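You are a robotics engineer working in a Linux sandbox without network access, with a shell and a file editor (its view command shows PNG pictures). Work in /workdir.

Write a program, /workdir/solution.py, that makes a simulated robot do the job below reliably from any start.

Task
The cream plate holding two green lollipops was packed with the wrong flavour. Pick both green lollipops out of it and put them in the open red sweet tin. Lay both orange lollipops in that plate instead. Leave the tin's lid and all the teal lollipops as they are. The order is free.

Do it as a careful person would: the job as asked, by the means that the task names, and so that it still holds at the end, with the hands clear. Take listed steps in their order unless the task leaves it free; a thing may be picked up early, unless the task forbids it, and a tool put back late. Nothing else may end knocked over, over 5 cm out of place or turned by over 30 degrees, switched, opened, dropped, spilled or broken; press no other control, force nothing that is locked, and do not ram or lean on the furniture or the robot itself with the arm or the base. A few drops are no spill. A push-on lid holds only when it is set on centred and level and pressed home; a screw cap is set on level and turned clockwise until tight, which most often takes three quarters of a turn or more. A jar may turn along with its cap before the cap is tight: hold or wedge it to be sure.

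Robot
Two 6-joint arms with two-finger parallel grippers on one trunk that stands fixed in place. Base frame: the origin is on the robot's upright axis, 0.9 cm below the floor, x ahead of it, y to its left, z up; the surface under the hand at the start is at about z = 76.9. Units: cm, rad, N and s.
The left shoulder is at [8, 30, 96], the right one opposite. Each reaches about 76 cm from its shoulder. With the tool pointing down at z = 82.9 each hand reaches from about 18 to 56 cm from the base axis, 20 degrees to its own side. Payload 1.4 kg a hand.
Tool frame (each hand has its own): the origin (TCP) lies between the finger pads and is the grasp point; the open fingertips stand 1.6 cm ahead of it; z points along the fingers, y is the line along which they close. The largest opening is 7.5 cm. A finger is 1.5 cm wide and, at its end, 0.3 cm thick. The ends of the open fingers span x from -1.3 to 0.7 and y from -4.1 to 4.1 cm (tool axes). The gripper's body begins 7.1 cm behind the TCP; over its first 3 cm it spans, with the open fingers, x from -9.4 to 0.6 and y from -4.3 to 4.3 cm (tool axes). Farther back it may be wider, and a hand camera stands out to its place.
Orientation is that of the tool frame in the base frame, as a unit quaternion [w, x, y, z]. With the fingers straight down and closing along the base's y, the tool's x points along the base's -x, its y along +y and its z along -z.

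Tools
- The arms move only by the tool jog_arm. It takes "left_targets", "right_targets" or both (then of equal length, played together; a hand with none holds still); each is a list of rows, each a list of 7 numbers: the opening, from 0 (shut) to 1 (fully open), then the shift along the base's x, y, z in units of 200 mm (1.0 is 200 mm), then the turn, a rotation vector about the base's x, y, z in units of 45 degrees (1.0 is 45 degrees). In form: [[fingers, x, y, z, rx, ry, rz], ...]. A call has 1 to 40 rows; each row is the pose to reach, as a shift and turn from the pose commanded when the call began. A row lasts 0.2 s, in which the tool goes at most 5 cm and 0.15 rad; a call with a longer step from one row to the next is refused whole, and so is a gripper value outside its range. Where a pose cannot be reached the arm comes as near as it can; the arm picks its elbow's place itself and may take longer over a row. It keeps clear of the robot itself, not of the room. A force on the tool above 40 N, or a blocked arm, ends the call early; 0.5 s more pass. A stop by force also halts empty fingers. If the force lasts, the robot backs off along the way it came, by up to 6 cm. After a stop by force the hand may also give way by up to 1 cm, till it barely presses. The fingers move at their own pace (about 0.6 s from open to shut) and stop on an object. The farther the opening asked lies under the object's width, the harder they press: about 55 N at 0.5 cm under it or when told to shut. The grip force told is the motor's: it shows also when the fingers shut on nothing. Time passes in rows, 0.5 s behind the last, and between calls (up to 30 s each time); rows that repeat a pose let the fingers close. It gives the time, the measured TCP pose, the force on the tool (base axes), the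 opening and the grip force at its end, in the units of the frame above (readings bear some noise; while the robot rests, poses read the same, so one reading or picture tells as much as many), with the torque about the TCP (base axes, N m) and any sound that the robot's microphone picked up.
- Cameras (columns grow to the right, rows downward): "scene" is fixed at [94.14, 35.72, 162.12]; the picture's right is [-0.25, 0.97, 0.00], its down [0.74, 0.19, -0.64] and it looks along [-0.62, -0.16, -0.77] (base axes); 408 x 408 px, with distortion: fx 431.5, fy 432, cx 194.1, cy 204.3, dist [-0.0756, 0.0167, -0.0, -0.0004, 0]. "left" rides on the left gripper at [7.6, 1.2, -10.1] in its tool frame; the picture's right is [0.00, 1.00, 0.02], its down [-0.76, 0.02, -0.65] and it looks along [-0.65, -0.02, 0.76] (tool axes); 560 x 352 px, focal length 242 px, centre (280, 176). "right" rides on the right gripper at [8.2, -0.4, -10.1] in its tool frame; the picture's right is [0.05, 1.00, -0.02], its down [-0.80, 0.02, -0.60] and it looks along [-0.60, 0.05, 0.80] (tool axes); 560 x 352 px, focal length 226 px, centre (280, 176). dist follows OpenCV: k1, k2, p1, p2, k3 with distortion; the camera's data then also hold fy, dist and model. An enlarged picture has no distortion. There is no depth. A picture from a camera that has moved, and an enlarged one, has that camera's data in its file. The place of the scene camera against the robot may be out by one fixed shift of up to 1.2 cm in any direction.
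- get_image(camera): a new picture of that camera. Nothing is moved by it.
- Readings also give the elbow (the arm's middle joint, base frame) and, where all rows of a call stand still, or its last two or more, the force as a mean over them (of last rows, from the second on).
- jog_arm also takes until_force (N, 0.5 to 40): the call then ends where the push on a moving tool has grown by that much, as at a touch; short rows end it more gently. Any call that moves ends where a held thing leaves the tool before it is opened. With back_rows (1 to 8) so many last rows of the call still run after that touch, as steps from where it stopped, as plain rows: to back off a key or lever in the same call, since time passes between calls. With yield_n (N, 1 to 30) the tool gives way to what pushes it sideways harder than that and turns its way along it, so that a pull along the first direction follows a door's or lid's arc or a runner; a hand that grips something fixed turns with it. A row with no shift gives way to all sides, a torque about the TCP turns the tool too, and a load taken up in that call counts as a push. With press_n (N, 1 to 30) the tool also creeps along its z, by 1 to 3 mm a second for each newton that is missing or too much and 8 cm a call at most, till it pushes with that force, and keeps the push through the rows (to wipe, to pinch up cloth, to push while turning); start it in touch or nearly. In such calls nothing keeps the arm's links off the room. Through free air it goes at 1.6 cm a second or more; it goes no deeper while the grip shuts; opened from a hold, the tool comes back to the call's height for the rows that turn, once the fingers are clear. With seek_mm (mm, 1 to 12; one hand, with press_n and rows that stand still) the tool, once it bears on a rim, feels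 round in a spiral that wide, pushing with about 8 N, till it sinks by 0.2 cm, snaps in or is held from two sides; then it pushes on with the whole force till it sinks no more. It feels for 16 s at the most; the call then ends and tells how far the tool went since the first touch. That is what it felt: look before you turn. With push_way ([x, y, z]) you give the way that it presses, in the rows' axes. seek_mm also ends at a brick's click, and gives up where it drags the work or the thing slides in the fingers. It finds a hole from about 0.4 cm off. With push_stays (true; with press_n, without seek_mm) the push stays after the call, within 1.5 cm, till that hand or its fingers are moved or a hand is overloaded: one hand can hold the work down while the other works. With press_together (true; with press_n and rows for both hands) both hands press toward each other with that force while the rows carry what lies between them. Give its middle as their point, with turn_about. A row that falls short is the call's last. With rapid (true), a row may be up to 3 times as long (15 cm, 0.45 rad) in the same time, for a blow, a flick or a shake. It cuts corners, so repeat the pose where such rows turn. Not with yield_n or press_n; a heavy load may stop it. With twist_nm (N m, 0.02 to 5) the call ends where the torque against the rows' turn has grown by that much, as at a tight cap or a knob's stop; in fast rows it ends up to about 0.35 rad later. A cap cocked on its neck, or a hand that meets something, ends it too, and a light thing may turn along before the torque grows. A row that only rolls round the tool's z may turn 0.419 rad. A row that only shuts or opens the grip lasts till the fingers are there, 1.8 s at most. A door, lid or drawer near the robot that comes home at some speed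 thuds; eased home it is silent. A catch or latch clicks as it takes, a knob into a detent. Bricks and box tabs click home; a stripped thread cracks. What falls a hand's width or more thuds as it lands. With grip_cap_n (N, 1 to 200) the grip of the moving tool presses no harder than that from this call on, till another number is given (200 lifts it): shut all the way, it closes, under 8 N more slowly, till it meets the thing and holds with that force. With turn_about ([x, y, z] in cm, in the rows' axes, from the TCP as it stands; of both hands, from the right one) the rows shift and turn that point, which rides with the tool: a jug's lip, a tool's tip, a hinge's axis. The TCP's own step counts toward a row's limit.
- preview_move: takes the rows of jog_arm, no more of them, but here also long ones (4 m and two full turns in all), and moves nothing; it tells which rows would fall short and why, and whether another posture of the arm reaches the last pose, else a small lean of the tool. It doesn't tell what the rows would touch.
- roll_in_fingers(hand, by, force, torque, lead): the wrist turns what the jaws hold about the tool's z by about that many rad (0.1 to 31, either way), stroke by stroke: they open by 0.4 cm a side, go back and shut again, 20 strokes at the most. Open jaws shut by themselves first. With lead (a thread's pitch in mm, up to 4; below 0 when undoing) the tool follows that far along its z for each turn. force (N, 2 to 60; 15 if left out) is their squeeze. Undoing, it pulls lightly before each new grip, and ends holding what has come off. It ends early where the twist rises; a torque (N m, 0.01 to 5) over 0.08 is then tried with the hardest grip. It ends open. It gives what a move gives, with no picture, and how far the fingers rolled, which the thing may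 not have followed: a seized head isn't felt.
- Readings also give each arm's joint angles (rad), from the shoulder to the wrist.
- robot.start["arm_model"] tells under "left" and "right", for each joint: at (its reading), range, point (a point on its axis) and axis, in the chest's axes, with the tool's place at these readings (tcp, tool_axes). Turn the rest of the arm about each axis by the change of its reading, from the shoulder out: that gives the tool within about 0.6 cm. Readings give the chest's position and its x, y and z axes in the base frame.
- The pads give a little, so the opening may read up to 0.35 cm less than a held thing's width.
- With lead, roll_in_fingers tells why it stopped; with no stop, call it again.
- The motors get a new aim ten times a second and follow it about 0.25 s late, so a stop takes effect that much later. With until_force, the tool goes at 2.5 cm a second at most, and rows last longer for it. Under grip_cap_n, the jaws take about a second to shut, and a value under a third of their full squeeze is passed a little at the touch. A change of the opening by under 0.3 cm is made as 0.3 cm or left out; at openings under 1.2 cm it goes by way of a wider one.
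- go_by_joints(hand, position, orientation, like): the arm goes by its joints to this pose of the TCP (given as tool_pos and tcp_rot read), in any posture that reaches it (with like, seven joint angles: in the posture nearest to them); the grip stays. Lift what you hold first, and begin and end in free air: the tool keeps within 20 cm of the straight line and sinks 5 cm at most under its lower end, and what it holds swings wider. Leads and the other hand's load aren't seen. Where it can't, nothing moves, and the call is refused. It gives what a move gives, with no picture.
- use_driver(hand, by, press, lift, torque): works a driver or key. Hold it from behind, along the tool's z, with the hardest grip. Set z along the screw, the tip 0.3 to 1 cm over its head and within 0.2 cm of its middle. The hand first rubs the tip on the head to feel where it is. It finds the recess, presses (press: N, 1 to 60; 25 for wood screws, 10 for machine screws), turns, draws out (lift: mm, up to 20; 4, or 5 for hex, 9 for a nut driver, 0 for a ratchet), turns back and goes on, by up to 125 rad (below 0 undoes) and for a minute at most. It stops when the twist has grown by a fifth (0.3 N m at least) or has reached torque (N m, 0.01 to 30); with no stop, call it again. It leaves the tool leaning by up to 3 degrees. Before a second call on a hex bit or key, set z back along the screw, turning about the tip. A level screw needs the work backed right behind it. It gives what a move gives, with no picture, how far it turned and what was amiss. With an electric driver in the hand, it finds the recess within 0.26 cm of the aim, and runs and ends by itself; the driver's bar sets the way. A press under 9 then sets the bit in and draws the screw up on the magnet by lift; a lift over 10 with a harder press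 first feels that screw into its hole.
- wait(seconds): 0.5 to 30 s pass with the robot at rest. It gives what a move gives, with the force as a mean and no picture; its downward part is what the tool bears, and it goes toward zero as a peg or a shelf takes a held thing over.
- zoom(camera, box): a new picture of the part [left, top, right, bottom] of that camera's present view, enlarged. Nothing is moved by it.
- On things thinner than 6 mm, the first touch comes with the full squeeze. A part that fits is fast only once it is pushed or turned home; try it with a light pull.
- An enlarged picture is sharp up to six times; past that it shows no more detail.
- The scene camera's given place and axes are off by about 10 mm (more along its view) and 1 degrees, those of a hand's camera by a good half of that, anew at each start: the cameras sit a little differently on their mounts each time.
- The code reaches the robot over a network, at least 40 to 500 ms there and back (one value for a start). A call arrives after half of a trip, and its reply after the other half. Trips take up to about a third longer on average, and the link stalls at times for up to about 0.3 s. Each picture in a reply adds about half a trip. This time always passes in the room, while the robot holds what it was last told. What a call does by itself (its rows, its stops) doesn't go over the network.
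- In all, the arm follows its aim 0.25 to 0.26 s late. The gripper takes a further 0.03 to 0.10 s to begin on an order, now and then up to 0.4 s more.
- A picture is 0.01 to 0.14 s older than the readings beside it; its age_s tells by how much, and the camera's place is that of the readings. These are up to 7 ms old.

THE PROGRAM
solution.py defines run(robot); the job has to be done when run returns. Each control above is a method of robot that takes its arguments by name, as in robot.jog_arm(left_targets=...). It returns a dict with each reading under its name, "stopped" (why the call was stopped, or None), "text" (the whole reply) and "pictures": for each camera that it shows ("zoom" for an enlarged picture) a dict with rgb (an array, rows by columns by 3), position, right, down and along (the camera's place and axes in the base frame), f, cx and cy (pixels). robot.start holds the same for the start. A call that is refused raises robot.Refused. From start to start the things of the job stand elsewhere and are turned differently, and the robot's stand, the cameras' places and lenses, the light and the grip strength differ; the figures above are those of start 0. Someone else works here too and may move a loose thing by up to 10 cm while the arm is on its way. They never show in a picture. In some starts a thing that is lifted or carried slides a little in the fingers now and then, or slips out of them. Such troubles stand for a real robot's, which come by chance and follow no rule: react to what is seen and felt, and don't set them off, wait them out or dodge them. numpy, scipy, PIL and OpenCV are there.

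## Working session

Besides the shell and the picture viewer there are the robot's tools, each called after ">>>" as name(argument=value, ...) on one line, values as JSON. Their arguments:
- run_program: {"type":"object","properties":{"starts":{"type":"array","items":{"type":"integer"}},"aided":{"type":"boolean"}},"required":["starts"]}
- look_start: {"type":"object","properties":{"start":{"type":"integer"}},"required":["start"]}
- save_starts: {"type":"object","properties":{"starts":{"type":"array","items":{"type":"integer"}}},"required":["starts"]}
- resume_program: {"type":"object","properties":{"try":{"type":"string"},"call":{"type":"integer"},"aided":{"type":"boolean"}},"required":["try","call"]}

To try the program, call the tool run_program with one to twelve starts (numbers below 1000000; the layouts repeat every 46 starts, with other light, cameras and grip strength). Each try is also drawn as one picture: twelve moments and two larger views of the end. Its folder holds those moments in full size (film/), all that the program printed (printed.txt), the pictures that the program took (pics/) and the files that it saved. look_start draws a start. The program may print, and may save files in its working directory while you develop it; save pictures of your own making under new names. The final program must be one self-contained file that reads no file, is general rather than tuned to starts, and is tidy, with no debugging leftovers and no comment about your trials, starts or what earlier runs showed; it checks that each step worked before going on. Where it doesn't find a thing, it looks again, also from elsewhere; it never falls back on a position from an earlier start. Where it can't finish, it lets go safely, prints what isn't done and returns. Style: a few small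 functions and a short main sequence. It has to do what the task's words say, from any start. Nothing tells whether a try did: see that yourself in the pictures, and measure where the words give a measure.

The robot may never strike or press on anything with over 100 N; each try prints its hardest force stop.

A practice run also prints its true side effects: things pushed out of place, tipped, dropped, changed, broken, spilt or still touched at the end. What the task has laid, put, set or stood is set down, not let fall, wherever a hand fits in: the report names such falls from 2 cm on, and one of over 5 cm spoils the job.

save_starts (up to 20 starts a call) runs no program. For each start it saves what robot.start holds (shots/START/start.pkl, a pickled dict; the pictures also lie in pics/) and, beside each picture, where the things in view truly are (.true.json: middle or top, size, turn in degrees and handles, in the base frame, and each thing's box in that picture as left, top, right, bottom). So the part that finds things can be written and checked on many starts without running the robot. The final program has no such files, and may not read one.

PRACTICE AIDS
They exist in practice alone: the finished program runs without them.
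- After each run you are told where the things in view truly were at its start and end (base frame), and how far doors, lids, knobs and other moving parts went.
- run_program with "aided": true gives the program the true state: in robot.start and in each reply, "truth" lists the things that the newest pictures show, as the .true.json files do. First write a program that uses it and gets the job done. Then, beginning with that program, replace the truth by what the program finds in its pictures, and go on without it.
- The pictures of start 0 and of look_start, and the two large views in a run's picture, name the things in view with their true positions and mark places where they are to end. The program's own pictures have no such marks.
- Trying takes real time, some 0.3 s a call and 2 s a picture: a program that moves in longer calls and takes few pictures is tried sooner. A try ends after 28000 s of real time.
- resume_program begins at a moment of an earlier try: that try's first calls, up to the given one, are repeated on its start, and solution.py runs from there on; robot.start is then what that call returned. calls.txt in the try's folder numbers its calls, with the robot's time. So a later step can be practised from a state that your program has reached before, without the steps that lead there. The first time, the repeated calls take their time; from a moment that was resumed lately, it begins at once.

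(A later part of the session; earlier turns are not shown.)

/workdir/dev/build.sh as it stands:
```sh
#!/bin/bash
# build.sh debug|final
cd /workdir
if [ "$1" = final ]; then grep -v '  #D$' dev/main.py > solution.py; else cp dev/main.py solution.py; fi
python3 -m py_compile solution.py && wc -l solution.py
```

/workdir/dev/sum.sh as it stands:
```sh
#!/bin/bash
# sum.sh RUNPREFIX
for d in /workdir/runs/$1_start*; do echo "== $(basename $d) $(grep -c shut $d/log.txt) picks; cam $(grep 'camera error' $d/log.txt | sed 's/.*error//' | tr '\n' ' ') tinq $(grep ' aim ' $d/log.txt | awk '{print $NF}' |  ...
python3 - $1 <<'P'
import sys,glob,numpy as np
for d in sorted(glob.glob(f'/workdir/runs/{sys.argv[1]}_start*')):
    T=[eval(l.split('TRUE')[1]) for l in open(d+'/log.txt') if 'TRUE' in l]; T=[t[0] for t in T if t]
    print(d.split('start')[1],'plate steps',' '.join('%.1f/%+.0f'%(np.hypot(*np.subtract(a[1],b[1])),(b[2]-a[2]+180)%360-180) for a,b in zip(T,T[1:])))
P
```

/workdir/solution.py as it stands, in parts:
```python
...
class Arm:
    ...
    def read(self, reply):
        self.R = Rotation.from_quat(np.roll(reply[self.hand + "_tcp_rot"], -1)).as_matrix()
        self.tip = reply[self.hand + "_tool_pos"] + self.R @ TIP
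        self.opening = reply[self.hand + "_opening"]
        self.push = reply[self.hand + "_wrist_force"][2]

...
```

>>> run_program(starts=[256,260,267,268,254,257,262,265,270,274], aided=true)

```text
start 256: the program ran to its end; ended at 451 s after 357 calls; force stops 0; side effects: none; picture: runs/056_start256/film.png
truly, at the start (base frame, cm): lollipop middle [55.3, -3.4, 77.1], turned -108.0 degrees; lollipop middle [50.4, -1.8, 77.1], turned -107.0 degrees; lollipop middle [46.1, -27.2, 76.4], turned 119.0 degrees; plate middle [53.3, -1.1, 77.7], turned 162.0 degrees; lollipop middle [71.9, -24.0, 76.4], turned -88.0 degrees; sweet tin middle [56.5, 21.3, 80.0], turned -93.0 degrees; lollipop middle [56.7, 22.6, 80.0], turned 137.0 degrees; lollipop middle [56.7, 19.8, 79.2], turned -138.0 degrees; lollipop middle [56.4, 22.0, 78.4], turned 157.0 degrees; lollipop middle [56.3, 20.4, 77.6], turned -158.0 degrees
truly, at the end (base frame, cm): lollipop middle [56.0, 21.5, 81.6], turned 160.0 degrees; lollipop middle [55.5, 21.1, 80.8], turned 171.0 degrees; lollipop middle [49.6, -0.8, 77.1], turned -90.0 degrees; plate middle [53.1, 0.0, 77.7], turned 154.0 degrees; lollipop middle [55.3, -0.2, 77.0], turned -74.0 degrees; lollipop gift pack middle [39.2, -68.0, 90.0], turned 16.0 degrees; lollipop gift pack middle [39.0, -67.8, 86.0], turned -159.0 degrees; lollipop gift pack middle [38.9, -67.4, 82.0], turned 11.0 degrees; lollipop gift pack middle [38.9, -67.3, 78.0], turned -159.0 degrees; sweet tin middle [56.5, 21.3, 80.0], turned -93.0 degrees; lollipop middle [56.0, 22.5, 80.0], turned 137.0 degrees; lollipop middle [56.7, 19.8, 79.2], turned -139.0 degrees; lollipop middle [56.4, 22.0, 78.4], turned 156.0 degrees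; lollipop middle [56.3, 20.4, 77.6], turned -158.0 degrees; lollipop middle [56.2, 21.3, 76.8], turned 177.0 degrees
Done.
t 447.3

start 260: the program ran to its end; ended at 622 s after 422 calls; force stops 0; side effects: none; picture: runs/056_start260/film.png
truly, at the start (base frame, cm): lollipop middle [63.1, 1.4, 76.9], turned -27.0 degrees; tin top [60.3, 23.9, 76.2], turned -93.0 degrees; lollipop middle [61.1, -3.4, 76.9], turned -22.0 degrees; lollipop middle [51.9, -19.8, 76.2], turned 59.0 degrees; plate middle [60.7, -0.4, 77.5], turned -112.0 degrees; lollipop middle [69.1, -23.6, 76.2], turned -16.0 degrees; sweet tin middle [60.3, 23.9, 79.8], turned -93.0 degrees
truly, at the end (base frame, cm): lollipop middle [60.5, 24.0, 81.4], turned 173.0 degrees; lollipop middle [60.0, 23.8, 80.6], turned 174.0 degrees; lollipop middle [63.2, 2.1, 76.7], turned 138.0 degrees; plate middle [62.1, 0.4, 77.5], turned -110.0 degrees; lollipop middle [60.9, -3.1, 76.9], turned -29.0 degrees; lollipop gift pack middle [36.4, -69.4, 89.8], turned -50.0 degrees; lollipop gift pack middle [37.0, -69.2, 85.8], turned 135.0 degrees; lollipop gift pack middle [37.6, -68.9, 81.8], turned -55.0 degrees; lollipop gift pack middle [37.8, -68.9, 77.8], turned 135.0 degrees; sweet tin middle [60.3, 23.9, 79.8], turned -93.0 degrees
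Done.
t 617.5

start 267: the program ran to its end; ended at 680 s after 466 calls; force stops 0; side effects: none; picture: runs/056_start267/film.png
truly, at the start (base frame, cm): lollipop middle [62.8, 0.0, 78.0], turned 8.0 degrees; tin top [64.1, 20.3, 77.3], turned -93.0 degrees; lollipop middle [64.5, -4.5, 77.9], turned 15.0 degrees; lollipop middle [55.5, -37.2, 77.3], turned -90.0 degrees; plate middle [62.4, -2.3, 78.6], turned -75.0 degrees; lollipop middle [66.2, -21.2, 77.3], turned -128.0 degrees; sweet tin middle [64.1, 20.3, 80.9], turned -93.0 degrees; lollipop middle [64.3, 21.6, 80.9], turned 137.0 degrees; lollipop middle [64.3, 18.9, 80.1], turned -138.0 degrees; lollipop middle [63.9, 19.5, 78.5], turned -158.0 degrees; lollipop gift pack middle [67.0, -63.9, 90.9], turned -13.0 degrees; lollipop gift pack middle [66.2, -64.1, 82.9], turned 152.0 degrees; lollipop gift pack middle [67.3, -63.1, 94.9], turned 160.0 degrees; lollipop gift pack middle [67.0, -64.2, 86.9], turned 172.0 degrees; lollipop gift pack middle [67.5, -62.6, 98.9], turned -8.0 degrees; lollipop gift pack middle [65.3, -64.9, 78.9], turned 162.0 degrees
truly, at the end (base frame, cm): lollipop middle [63.8, 20.0, 81.7], turned 167.0 degrees; lollipop middle [65.0, 20.1, 82.5], turned 169.0 degrees; lollipop middle [59.3, -5.2, 77.8], turned -55.0 degrees; plate middle [60.7, -2.8, 78.6], turned -77.0 degrees; lollipop middle [64.2, -3.0, 78.0], turned -87.0 degrees; lollipop gift pack middle [35.3, -75.7, 90.9], turned -48.0 degrees; lollipop gift pack middle [35.6, -75.5, 86.9], turned 137.0 degrees
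Done.
t 675.8

start 268: the program ran to its end; ended at 387 s after 362 calls; force stops 0; side effects: none; picture: runs/056_start268/film.png
truly, at the start (base frame, cm): lollipop middle [54.5, 12.7, 77.2], turned -14.0 degrees; tin top [51.3, 33.7, 76.6], turned -91.0 degrees; lollipop middle [53.3, 7.6, 77.2], turned -13.0 degrees; lollipop middle [54.1, -16.3, 76.6], turned 43.0 degrees; plate middle [52.4, 10.5, 77.9], turned -103.0 degrees; lollipop middle [66.0, -14.7, 76.6], turned 99.0 degrees; sweet tin middle [51.3, 33.7, 80.2], turned -91.0 degrees; lollipop middle [51.5, 35.0, 80.2], turned 139.0 degrees; lollipop middle [51.6, 32.3, 79.4], turned -136.0 degrees; lollipop gift pack middle [41.5, -67.5, 90.2], turned -61.0 degrees; lollipop gift pack middle [41.7, -67.3, 86.2], turned 124.0 degrees; lollipop gift pack middle [42.1, -67.0, 82.2], turned -66.0 degrees; lollipop middle [51.1, 34.4, 78.6], turned 159.0 degrees; lollipop middle [51.2, 32.9, 77.8], turned -156.0 degrees; lollipop gift pack middle [42.1, -67.0, 78.2], turned 124.0 degrees
truly, at the end (base frame, cm): lollipop middle [51.0, 33.5, 81.7], turned -178.0 degrees; lollipop middle [51.1, 33.7, 80.9], turned -178.0 degrees; lollipop middle [50.0, 8.7, 77.1], turned 131.0 degrees; plate middle [52.6, 10.8, 77.9], turned -101.0 degrees; lollipop middle [50.3, 12.5, 77.2], turned -154.0 degrees; sweet tin middle [51.3, 33.7, 80.2], turned -91.0 degrees; lollipop middle [51.5, 35.0, 80.1], turned 139.0 degrees; lollipop middle [51.6, 32.3, 79.3], turned -136.0 degrees; lollipop middle [51.1, 34.4, 78.5], turned 159.0 degrees; lollipop middle [51.2, 32.9, 77.7], turned -156.0 degrees; lollipop gift pack middle [41.5, -67.5, 90.2], turned -61.0 degrees; lollipop middle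 [51.0, 33.7, 76.9], turned 179.0 degrees; lollipop gift pack middle [41.7, -67.3, 86.2], turned 124.0 degrees; lollipop gift pack middle [42.1, -67.0, 82.2], turned -66.0 degrees; lollipop gift pack middle [42.1, -67.0, 78.2], turned 124.0 degrees
Done.
t 384.5

start 254: the program ran to its end; ended at 240 s after 238 calls; force stops 0; side effects: none; picture: runs/056_start254/film.png
truly, at the start (base frame, cm): lollipop middle [44.5, 12.1, 77.7], turned 106.0 degrees; tin top [49.1, 36.2, 77.1], turned -83.0 degrees; lollipop middle [49.2, 14.2, 77.8], turned 115.0 degrees; lollipop middle [42.6, -10.9, 77.1], turned -140.0 degrees; plate middle [47.5, 11.8, 78.4], turned 25.0 degrees; lollipop middle [57.4, -14.5, 77.1], turned -73.0 degrees; sweet tin middle [49.1, 36.2, 80.7], turned -83.0 degrees; lollipop middle [49.1, 37.6, 80.7], turned 147.0 degrees; lollipop middle [49.6, 34.8, 79.9], turned -128.0 degrees; lollipop middle [48.8, 36.9, 79.1], turned 167.0 degrees; lollipop middle [49.1, 35.3, 78.3], turned -148.0 degrees; lollipop middle [48.8, 36.2, 77.5], turned -173.0 degrees; lollipop gift pack middle [45.8, -56.4, 82.7], turned -2.0 degrees; lollipop gift pack middle [45.9, -57.1, 90.7], turned 3.0 degrees; lollipop gift pack middle [45.9, -56.8, 86.7], turned -172.0 degrees; lollipop gift pack middle [45.8, -56.3, 78.7], turned -172.0 degrees
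truly, at the end (base frame, cm): lollipop middle [48.6, 36.3, 81.5], turned -180.0 degrees; lollipop middle [48.5, 36.5, 82.3], turned -179.0 degrees; lollipop middle [46.4, 14.7, 77.7], turned 51.0 degrees; plate middle [48.8, 12.5, 78.4], turned 21.0 degrees; lollipop middle [51.4, 12.5, 77.6], turned -76.0 degrees; lollipop gift pack middle [45.9, -57.1, 90.7], turned 3.0 degrees; sweet tin middle [49.1, 36.2, 80.7], turned -83.0 degrees; lollipop middle [49.1, 37.5, 80.7], turned 147.0 degrees; lollipop gift pack middle [45.9, -56.8, 86.7], turned -172.0 degrees; lollipop middle [49.6, 34.8, 79.9], turned -128.0 degrees; lollipop gift pack middle [45.8, -56.4, 82.7], turned -2.0 degrees; lollipop middle [49.1, 35.3, 78.3], turned -148.0 degrees; lollipop gift pack middle [45.8, -56.3, 78.7], turned -172.0 degrees
Done.
t 237.6

start 257: the program ran to its end; ended at 234 s after 230 calls; force stops 0; side effects: none; picture: runs/056_start257/film.png
truly, at the start (base frame, cm): lollipop middle [51.3, 24.1, 76.6], turned -166.0 degrees; tin top [39.9, 47.5, 75.9], turned -85.0 degrees; lollipop middle [50.1, 29.1, 76.5], turned -165.0 degrees; lollipop middle [38.2, 2.1, 75.9], turned -82.0 degrees; plate middle [52.2, 27.0, 77.2], turned 104.0 degrees; lollipop middle [56.4, -2.0, 75.9], turned -28.0 degrees; lollipop gift pack middle [44.9, -60.2, 81.5], turned -5.0 degrees; lollipop gift pack middle [45.0, -60.9, 89.5], turned 0.0 degrees; lollipop gift pack middle [45.0, -60.6, 85.5], turned -175.0 degrees; lollipop gift pack middle [44.9, -60.2, 77.5], turned -175.0 degrees; lollipop middle [40.0, 48.8, 79.5], turned 145.0 degrees; sweet tin middle [39.9, 47.5, 79.5], turned -85.0 degrees; lollipop middle [40.3, 46.0, 78.7], turned -130.0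 degrees; lollipop middle [39.7, 48.1, 77.9], turned 165.0 degrees; lollipop middle [39.9, 46.6, 77.1], turned -150.0 degrees; lollipop middle [39.6, 47.4, 76.3], turned -175.0 degrees
truly, at the end (base frame, cm): lollipop middle [39.4, 47.6, 81.1], turned -170.0 degrees; lollipop middle [53.6, 26.9, 76.7], turned -73.0 degrees; plate middle [52.1, 26.5, 77.2], turned 105.0 degrees; lollipop middle [51.5, 25.6, 76.4], turned 5.0 degrees; lollipop middle [40.0, 48.8, 79.5], turned 145.0 degrees; sweet tin middle [39.9, 47.5, 79.5], turned -85.0 degrees; lollipop middle [40.3, 46.0, 78.7], turned -130.0 degrees; lollipop gift pack middle [45.0, -60.9, 89.5], turned 0.0 degrees; lollipop gift pack middle [45.0, -60.6, 85.5], turned -175.0 degrees; lollipop gift pack middle [44.9, -60.2, 81.5], turned -5.0 degrees; lollipop gift pack middle [44.9, -60.2, 77.5], turned -175.0 degrees
Done.
t 231.2

start 262: the program ran to its end; ended at 396 s after 368 calls; force stops 0; side effects: none; picture: runs/056_start262/film.png
truly, at the start (base frame, cm): lollipop middle [55.9, -2.7, 77.5], turned 98.0 degrees; tin top [50.1, 17.6, 76.8], turned -86.0 degrees; lollipop middle [61.2, -2.9, 77.3], turned 94.0 degrees; lollipop middle [52.5, -32.3, 76.8], turned 23.0 degrees; plate middle [58.7, -3.7, 78.1], turned 9.0 degrees; lollipop middle [64.9, -27.4, 76.8], turned -105.0 degrees; lollipop middle [50.2, 18.9, 80.4], turned 144.0 degrees; sweet tin middle [50.1, 17.6, 80.4], turned -86.0 degrees; lollipop middle [50.5, 16.1, 79.6], turned -131.0 degrees; lollipop middle [49.8, 18.3, 78.8], turned 164.0 degrees; lollipop middle [50.0, 16.7, 78.0], turned -151.0 degrees
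truly, at the end (base frame, cm): lollipop middle [50.2, 18.3, 82.0], turned 177.0 degrees; lollipop middle [50.8, 19.0, 81.2], turned 157.0 degrees; lollipop middle [56.7, -5.3, 77.5], turned 133.0 degrees; plate middle [59.8, -3.4, 78.1], turned 7.0 degrees; lollipop middle [63.1, -4.3, 77.5], turned -87.0 degrees; lollipop gift pack middle [45.8, -63.1, 90.4], turned 8.0 degrees; lollipop gift pack middle [45.7, -62.8, 86.4], turned -167.0 degrees; sweet tin middle [50.1, 17.6, 80.4], turned -86.0 degrees; lollipop gift pack middle [45.6, -62.4, 82.4], turned 3.0 degrees; lollipop middle [50.3, 18.9, 80.4], turned 144.0 degrees; lollipop middle [50.5, 16.1, 79.6], turned -131.0 degrees; lollipop middle [49.9, 18.3, 78.8], turned 164.0 degrees; lollipop middle [50.0, 16.7, 78.0], turned -151.0 degrees; lollipop middle [49.8, 17.6, 77.2], turned -176.0 degrees; lollipop gift pack middle [45.6, -62.3, 78.4], turned -167.0 degrees
Done.
t 393.2

start 265: the program ran to its end; ended at 252 s after 235 calls; force stops 0; side effects: none; picture: runs/056_start265/film.png
truly, at the start (base frame, cm): lollipop middle [48.4, -16.4, 77.3], turned 179.0 degrees; lollipop middle [47.8, -11.3, 77.3], turned -174.0 degrees; lollipop middle [38.2, -38.4, 76.7], turned -95.0 degrees; plate middle [49.6, -13.6, 78.0], turned 96.0 degrees; lollipop middle [60.8, -36.2, 76.7], turned 60.0 degrees; sweet tin middle [52.6, 10.1, 80.3], turned -96.0 degrees; lollipop middle [52.9, 11.4, 80.3], turned 134.0 degrees; lollipop middle [52.7, 8.6, 79.5], turned -141.0 degrees
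truly, at the end (base frame, cm): lollipop middle [52.3, 10.2, 81.8], turned 148.0 degrees; tin top [52.6, 10.1, 76.7], turned -96.0 degrees; lollipop middle [52.4, 10.3, 81.0], turned 169.0 degrees; lollipop middle [50.6, -11.5, 77.3], turned -12.0 degrees; plate middle [49.5, -13.4, 78.0], turned 95.0 degrees; lollipop middle [50.6, -15.7, 77.3], turned 22.0 degrees; lollipop gift pack middle [37.6, -73.6, 90.3], turned 2.0 degrees; lollipop gift pack middle [37.6, -73.3, 86.3], turned -173.0 degrees; lollipop gift pack middle [37.5, -72.9, 82.3], turned -3.0 degrees; sweet tin middle [52.6, 10.1, 80.3], turned -96.0 degrees; lollipop middle [53.0, 11.5, 80.2], turned 134.0 degrees
Done.
t 249.1

start 270: the program ran to its end; ended at 434 s after 407 calls; force stops 0; side effects: none; picture: runs/056_start270/film.png
truly, at the start (base frame, cm): lollipop middle [56.7, 12.8, 77.1], turned -13.0 degrees; lollipop middle [55.6, 7.6, 77.1], turned -12.0 degrees; lollipop middle [58.9, -8.8, 76.5], turned -12.0 degrees; plate middle [54.7, 10.5, 77.8], turned -102.0 degrees; lollipop middle [58.6, -28.6, 76.5], turned -106.0 degrees; sweet tin middle [50.2, 31.4, 80.1], turned -92.0 degrees; lollipop middle [50.4, 32.7, 80.1], turned 138.0 degrees
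truly, at the end (base frame, cm): lollipop middle [49.8, 31.2, 81.6], turned 164.0 degrees; lollipop middle [49.1, 31.0, 80.8], turned 166.0 degrees; lollipop middle [55.2, 12.4, 77.0], turned 132.0 degrees; plate middle [54.7, 10.2, 77.8], turned -104.0 degrees; lollipop middle [53.0, 7.5, 77.1], turned -42.0 degrees; sweet tin middle [50.2, 31.4, 80.1], turned -92.0 degrees; lollipop gift pack middle [39.2, -67.2, 90.1], turned -14.0 degrees; lollipop gift pack middle [39.3, -66.9, 86.1], turned 171.0 degrees; lollipop gift pack middle [39.3, -66.4, 82.1], turned -19.0 degrees; lollipop gift pack middle [39.3, -66.4, 78.1], turned 171.0 degrees
Done.
t 431.1

start 274: the program ran to its end; ended at 467 s after 341 calls; force stops 0; side effects: none; picture: runs/056_start274/film.png
truly, at the start (base frame, cm): lollipop middle [45.5, 26.2, 77.4], turned -8.0 degrees; tin top [42.4, 45.3, 76.7], turned -88.0 degrees; lollipop middle [44.7, 21.0, 77.4], turned -7.0 degrees; lollipop middle [37.8, -10.8, 76.7], turned -79.0 degrees; plate middle [43.6, 23.8, 78.0], turned -98.0 degrees; lollipop middle [57.7, -9.7, 76.7], turned -127.0 degrees; lollipop middle [42.4, 46.6, 80.3], turned 142.0 degrees; sweet tin middle [42.4, 45.3, 80.3], turned -88.0 degrees; lollipop middle [42.7, 43.9, 79.5], turned -133.0 degrees; lollipop middle [42.1, 46.0, 78.7], turned 162.0 degrees; lollipop middle [42.2, 44.4, 77.9], turned -153.0 degrees; lollipop middle [42.0, 45.3, 77.1], turned -178.0 degrees; lollipop gift pack middle [42.3, -66.1, 82.3], turned -8.0 degrees; lollipop gift pack middle [42.3, -66.8, 90.3], turned -3.0 degrees; lollipop gift pack middle [42.3, -66.5, 86.3], turned -178.0 degrees; lollipop gift pack middle [42.3, -66.0, 78.3], turned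 -178.0 degrees
truly, at the end (base frame, cm): lollipop middle [42.1, 45.2, 81.9], turned -172.0 degrees; lollipop middle [42.3, 24.6, 77.6], turned 25.0 degrees; plate middle [43.8, 24.0, 78.0], turned -97.0 degrees; lollipop middle [46.1, 21.9, 77.3], turned -137.0 degrees; sweet tin middle [42.4, 45.3, 80.3], turned -88.0 degrees; lollipop middle [42.5, 46.6, 80.3], turned 143.0 degrees; lollipop middle [42.7, 43.9, 79.5], turned -132.0 degrees; lollipop gift pack middle [42.3, -66.8, 90.3], turned -3.0 degrees; lollipop gift pack middle [42.3, -66.5, 86.3], turned -178.0 degrees; lollipop gift pack middle [42.3, -66.1, 82.3], turned -8.0 degrees; lollipop gift pack middle [42.3, -66.0, 78.3], turned -178.0 degrees
Done.
t 462.7
```

```bash
cd /workdir && dev/sum.sh 056 | cut -c1-220; grep -h "NO STICK" runs/056*/log.txt; grep -ho "opening [0-9.]*" runs/05[3-6]*/log.txt | sort | uniq -c | awk '{printf "%s:%s ",$3,$1}'
```

```text
== 056_start254 4 picks; cam  [ 0.1  -0.14 -0.31]  [0.05 0.35 0.31]  tinq 0.97 pale 0.94  [1.55 0.24 5.3 ]  [1.55 0.34 5.7 ] 
== 056_start256 6 picks; cam  [-0.01  0.    0.99]  [-0.16  0.04 -0.09]  tinq 1.42 pale 0.84  [ 1.03 -0.4   4.9 ]  [ 1.52 -0.44  5.9 ] 
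  208 STOPPED ['stopped in row 3 (left hand): the held thing left the tool; the commanded pose is now the measured one']
  208   lifted 0.0 | true-head [-0.41  0.13 -3.44] yaw -119.0 tilt 5
  208 MISS 1
  380 MISS 1
== 056_start257 4 picks; cam  [ 0.12  0.38 -0.22]  [-0.18 -0.03  0.14]  tinq 1.21 pale 0.86  [1.51 0.51 5.2 ]  [1.62 0.47 6.3 ] 
== 056_start260 6 picks; cam  [ 0.19 -0.11 -0.8 ]  [-0.08  0.04  0.83]  tinq 1.37 pale 0.89  [ 1.84 -0.32  4.9 ]  [ 2.23 -0.16  5.6 ] 
   98 MISS 1
  465 MISS 1
== 056_start262 6 picks; cam  [ 0.55 -0.35  0.13]  [-0.7   0.11  0.31]  tinq 0.62 pale 0.92  [2.46 0.43 5.7 ]  [2.35 0.18 6.7 ] 
  203 MISS 1
  334 STOPPED ['stopped in row 3 (right hand): the held thing left the tool; the commanded pose is now the measured one']
  334   lifted 0.0 | true-head [-0.77  0.34 -3.32] yaw -106.0 tilt 0
  334 MISS 1
== 056_start265 4 picks; cam  [ 0.1  -0.02  0.61]  [ 0.56 -0.52 -0.68]  tinq 1.15 pale 0.91  [ 1.71 -0.51  4.8 ]  [ 1.6  -0.91  6.1 ] 
== 056_start267 6 picks; cam  [0.03 0.26 0.18]  [ 0.3  -0.6  -0.33]  tinq 1.27 pale 0.93  [ 1.6  -0.65  4.9 ]  [ 3.01 -0.61  5.6 ] 
   90 MISS 1
  303 MISS 1
  358 MISS 2
== 056_start268 6 picks; cam  [-0.88 -0.02  1.27]  [-0.27 -0.1   0.03]  tinq 1.27 pale 0.85  [ 2.05 -0.02  4.7 ]  [ 1.95 -0.12  5.8 ] 
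  322 MISS 1
== 056_start270 7 picks; cam  [0.14 0.16 0.35]  [-0.22 -0.01  0.78]  tinq 1.34 pale 0.89  [ 0.99 -0.32  4.9 ]  [ 1.59 -0.42  5.4 ] 
== 056_start274 6 picks; cam  [-0.26  0.31 -0.34]  [ 0.09 -0.05  0.61]  tinq 1.21 pale 0.95  [2.03 0.4  4.9 ]  [1.83 0.2  5.9 ] 
254 plate steps 0.6/-2 0.7/-2 0.1/-1 0.3/+1
256 plate steps 0.4/+2 0.3/+1 0.0/+0 0.1/+0 0.0/+0 1.7/-11 0.1/+0
257 plate steps 0.2/+0 0.3/+1 0.0/+0 0.0/+0
260 plate steps 0.1/+0 0.4/+1 0.0/+0 0.9/+1 0.0/+0 0.0/+0 0.0/+0 0.4/+0
262 plate steps 0.4/-1 0.6/-2 0.0/+0 0.1/+0 0.0/+0 0.0/+0 0.4/+1
265 plate steps 0.1/+0 0.3/-1 0.0/+0 0.0/+0
267 plate steps 0.0/-1 0.4/-1 0.0/+0 1.1/-1 1.2/+0 0.1/+0 0.0/+0 0.1/+0 0.4/+1
268 plate steps 0.4/+1 0.0/+0 0.3/+1 0.0/+0 0.4/+0 0.0/+0 0.0/+0
270 plate steps 0.4/-3 0.1/+0 0.0/+0 0.0/+0 0.1/+0 0.0/+0 0.2/+1
274 plate steps 0.3/+1 0.0/+0 0.1/-1 0.0/+0 0.1/+1 0.1/+0
0.14:1 0.15:1 0.16:29 0.17:32 0.18:3 0.19:8 0.2:8 
```

```bash
cd /workdir && dev/build.sh final && grep -nE "dbg|sys\b|truth|#D|open\(" solution.py; awk 'length>120{print FNR": long"}' solution.py; python3 - <<'E'
import ast,re
s=open('/workdir/solution.py').read(); t=ast.parse(s)
names=[n.name for n in ast.walk(t) if isinstance(n,(ast.FunctionDef,ast.ClassDef))]+[x.id for n in t.body if isinstance(n,ast.Assign) for tg in n.targets for x in ast.walk(tg) if isinstance(x,ast.Name)]
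print('unused',[n for n in names if len(re.findall(r'\b'+n+r'\b',s))<2 and n!='run'])
for f in ast.walk(t):
    if isinstance(f,ast.FunctionDef):
        st={n.id for n in ast.walk(f) if isinstance(n,ast.Name) and isinstance(n.ctx,ast.Store)}|{a.arg for a in f.args.args}; ld={n.id for n in ast.walk(f) if isinstance(n,ast.Name) and isinstance(n.ctx,ast.Load)}
        if st-ld-{'_'}: print(f.name,st-ld)
print(sorted([(f.end_lineno-f.lineno,f.name) for f in ast.walk(t) if isinstance(f,ast.FunctionDef)])[-5:])
E
diff dev/final_046.py solution.py
```

```text
1017 solution.py
unused []
[(19, 'lollipop_probes'), (22, 'carry'), (29, 'hover'), (29, 'look_over'), (30, 'approach')]
30c30
< HEAD_AT, GRIP_AT, THICKNESS = -2.15, 2.7, 0.8
---
> HEAD_AT, GRIP_AT, THICKNESS, THICKEST_STICK = -2.15, 2.7, 0.8, 0.33
221c221
< def find_lollipops(view, colour, near, reach, doubt, bias=lambda pose: 0):
---
> def find_lollipops(view, colour, near, reach, doubt, least, bias=lambda pose: 0):
234c234
<         if quality > 0.8 and all(apart(along(pose, HEAD_AT), along(other, HEAD_AT)) > 2 for other in found):
---
>         if quality > least and all(apart(along(pose, HEAD_AT), along(other, HEAD_AT)) > 2 for other in found):
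486c486,488
<     z, r = points[..., 2] - np.minimum(world.plate[2], tip[:, 2:]), apart(points, world.plate)
---
>     in_vessel = np.any([apart(tip, middle) < radius for middle, radius in world.vessels()], 0)
>     table = np.where(in_vessel, np.minimum(world.plate[2], tip[:, 2]), tip[:, 2])
>     z, r = points[..., 2] - table[:, None], apart(points, world.plate)
512c514
<     """[pose, lean]: the cost of having the tin between the hand's camera and a lollipop's wrapper."""
---
>     """[pose, lean]: the cost of having the tin or the plate's rim between the hand's camera and a wrapper."""
516c518,519
<     return 15 * ramp(depth.max(0), -1.5, 0.5)
---
>     covered = world.under_rim(poses)[:, None] * ramp(PLATE_RADIUS - apart(points[0], world.plate), -3, 2)
>     return 15 * (ramp(depth.max(0), -1.5, 0.5) + covered)
523c526,527
<     return np.stack(costs, 1) + sight_costs(world, poses)[:, None] + PINCH_COST
---
>     hindrance = sight_costs(world, poses) + 45 * world.under_rim(poses)[:, None]
>     return np.stack(costs, 1) + hindrance[:, None] + PINCH_COST
565,567c569,582
< def nearer_way(world, pose):
<     """The best way to slide a lollipop so that it can be taken with less lean, and the cost from there on."""
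<     if apart(pose, world.plate) < PLATE_RADIUS:  # the plate comes along, and has to stay near its place
---
> def press_point(world, pose, way):
>     """On the wrapper behind the sweet, which the fingertips then push that way, but clear of the plate's rim."""
>     head, onward = along(pose, HEAD_AT) + THICKNESS / 2 * UP, way / np.linalg.norm(way)
>     if not world.under_rim(pose):
>         return head - 1.2 * onward
>     point = head - 1.8 * onward
>     radius = apart(point, world.plate)
>     return point + np.clip(PLATE_RADIUS + 1.7 - radius, 0, 1.5) * at_height(point - world.plate, 0) / radius
> 
> 
> def slide_way(world, pose):
>     """The best way to slide a lollipop so that it can be taken more easily, and the cost from there on."""
>     if apart(pose, world.plate) < PLATE_RADIUS and not world.under_rim(pose):
>         # the plate comes along, and has to stay near its place
570c585
<     ways = 6 * heading(np.radians(np.arange(100, 270, 20)))
---
>     ways = 6 * heading(np.radians(np.arange(0, 360, 20)))
574a590,592
>     if world.under_rim(pose):
>         behind = np.array([(along(pose, HEAD_AT) - press_point(world, pose, way)) @ way / 6 for way in ways])
>         cost += 100 * (behind < 1.15) + np.maximum(0, ways[:, 0])
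578,581c596,599
< def crosswise(hand, pose):
<     """The pose turned about its wrapper to lie across the arm. A hand that is set by it reaches farthest."""
<     head = along(pose, HEAD_AT)
<     yaw = np.arctan2(head[0] - SHOULDER[hand][0], SHOULDER[hand][1] - head[1])
---
> def crosswise(world, hand, pose):
>     """The pose turned about its wrapper to lie along the plate's rim, or else across the arm for most reach."""
>     head, pivot = along(pose, HEAD_AT), world.plate if world.under_rim(pose) else SHOULDER[hand]
>     yaw = np.arctan2(head[0] - pivot[0], pivot[1] - head[1])
586c604,606
<     """[hand, lean]: the cost of sliding a lollipop nearer with the fingertips on its wrapper."""
---
>     """[hand, lean]: the cost of sliding a lollipop with the fingertips on its wrapper."""
>     way, onward = slide_way(world, pose)
>     point = press_point(world, pose, way) if world.under_rim(pose) else along(pose, HEAD_AT) + THICKNESS / 2 * UP
589,590c609,610
<         turned = crosswise(hand, pose)
<         pressed = np.append(along(turned, HEAD_AT - GRIP_AT) + THICKNESS * UP, turned[3])
---
>         turned = crosswise(world, hand, pose)
>         pressed = turned + np.append(point - grip_point(turned), 0)
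592c612
<     return np.concatenate(costs) + 0.2 * LEAN_COST + nearer_way(world, pose)[1]
---
>     return np.concatenate(costs) + 0.2 * LEAN_COST + onward
606,607c626,627
<     if all(apart(pose, shoulder) > 55 for shoulder in SHOULDER.values()):
<         costs["nearer"] = slide_costs(world, pose)
---
>     if world.under_rim(pose) or all(apart(pose, shoulder) > 55 for shoulder in SHOULDER.values()):
>         costs["slide"] = slide_costs(world, pose)
617,618c637,638
< def pick_rotation(pose, hand, lean, place):
<     return hand_rotation((crosswise(hand, pose) if place == "nearer" else pose)[3], LEANS[lean])
---
> def pick_rotation(world, pose, hand, lean, place):
>     return hand_rotation((crosswise(world, hand, pose) if place == "slide" else pose)[3], LEANS[lean])
650a671,675
>     def under_rim(self, poses):
>         """Whether a lollipop lies on the table with its wrapper or its stick at the plate's overhanging rim."""
>         head, middle, stick = (apart(along(poses, at), self.plate) - PLATE_RADIUS for at in (HEAD_AT, 0, GRIP_AT))
>         return ((head < 2.5) | (stick < 3.3)) & (middle > -3.5) & (poses[..., 2] < self.plate[2] + 2.2)
> 
692a718,725
> def settled(view, world, pose):
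>     """The pose raised onto the plate's rim if it is seen against the plate, where the rim would else hide it."""
>     seen_at = view.slide(along(pose, HEAD_AT), world.plate[2] + PLATE_HEIGHT)
>     if world.under_rim(pose) and apart(seen_at, world.plate) < PLATE_RADIUS - 1:
>         return np.append(view.slide(pose[:3], world.plate[2] + 3), pose[3:])
>     return pose
> 
> 
701c734
<     for name in ("plate", "tin"):
---
>     for name, least in (("plate", 1.05), ("tin", 0.72 if camera == "scene" else 0.85)):
703c736
<             foot = find_vessel(view, name, area, (22, 56), doubt, least=0.72 if camera == "scene" else 0.85)
---
>             foot = find_vessel(view, name, area, (22, 56), doubt, least)
711c744,745
<             for pose in find_lollipops(close_up(robot, camera, shift, view, head), colour, head, 8, doubt):
---
>             least = 0.55 if apart(head, world.plate) < PLATE_RADIUS + 6 else 0.8  # the rim may hide a part
>             for pose in find_lollipops(close_up(robot, camera, shift, view, head), colour, head, 8, doubt, least):
714c748
<                     poses.append(pose)
---
>                     poses.append(settled(view, world, pose))
728c762
<     world.green, world.orange, world.free, world.fallen = [], [], [], None
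---
>     world.green, world.orange, world.free, world.plate, world.fallen = [], [], [], None, None
730c764
<     for arm, ahead in [(arm, ahead) for ahead in (3, 19) for arm in arms.values()]:
---
>     for arm, scale in [(arm, scale) for scale in ((1.4, 0.4, 1), (1.8, 1.1, 1)) for arm in arms.values()]:
733c767
<         arm.move(arm.home * [1, 0.45, 1] + [ahead, 0, 0])
---
>         arm.move(arm.home * scale, hand_rotation(0, (0, 0.4, 0)))
745c779,780
<     seen = [other for other in find_lollipops(arm.look(), colour, pose, 13, 2.0, bias)
---
>     least = 0.6 if world.under_rim(pose) else 0.8
>     seen = [other for other in find_lollipops(arm.look(), colour, pose, 13, 2.0, least, bias)
757c792
<         arm, R = arms[plan[0]], pick_rotation(pose, *plan)
---
>         arm, R = arms[plan[0]], pick_rotation(world, pose, *plan)
760c795
<             arm.move(vantage(pose, R, 17, 3 + low_finger), R)
---
>             arm.move(vantage(pose, R, 17, (5 if world.under_rim(pose) else 3) + low_finger), R)
770c805,807
<         if any(apart(pose, middle) < radius + 5 for middle, radius in world.vessels()):
---
>         if apart(seen, pose) > 3.5 and world.under_rim(seen) and apart(pose, world.plate) > PLATE_RADIUS:
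>             sight_plate(arm, world)  # someone may have pushed it there
>         elif any(apart(pose, middle) < radius + 5 for middle, radius in world.vessels()):
813a851,853
>     if arm.opening > THICKEST_STICK:
>         arm.grip(gap)
>         return None
822,825c862,864
<     """Draws a lollipop nearer, with the shut fingertips on the far half of its wrapper."""
<     way = nearer_way(world, pose)[0]
<     onward = way / np.linalg.norm(way)
<     point = along(pose, HEAD_AT) - 1.2 * onward + THICKNESS / 2 * UP
---
>     """Draws a lollipop nearer or out from the plate's rim, with the shut fingertips on its wrapper."""
>     way = slide_way(world, pose)[0]
>     point, onward = press_point(world, pose, way), way / np.linalg.norm(way)
934,935c973,974
<     if place == "nearer":
<         slide(arm, world, pose, pick_rotation(pose, *plan))
---
>     if place == "slide":
>         slide(arm, world, pose, pick_rotation(world, pose, *plan))
```

```bash
cd /workdir && cp solution.py dev/final_057.py && cat dev/ends.py
```

```text
import sys,glob,cv2,numpy as np
L=[]
for d in sorted(glob.glob(f'/workdir/runs/{sys.argv[1]}_start*')):
    im=cv2.imread(sorted(glob.glob(d+'/pics/*_scene.png'))[-1])[70:300]
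    im=cv2.resize(im,None,fx=1.25,fy=1.25,interpolation=cv2.INTER_CUBIC); cv2.putText(im,d.split('start')[-1],(4,18),0,0.6,(0,255,255),2); L.append(im)
while len(L)%3: L.append(0*L[0])
cv2.imwrite('/workdir/dev/ends.png',np.vstack([np.hstack(L[i:i+3]) for i in range(0,len(L),3)]))
```

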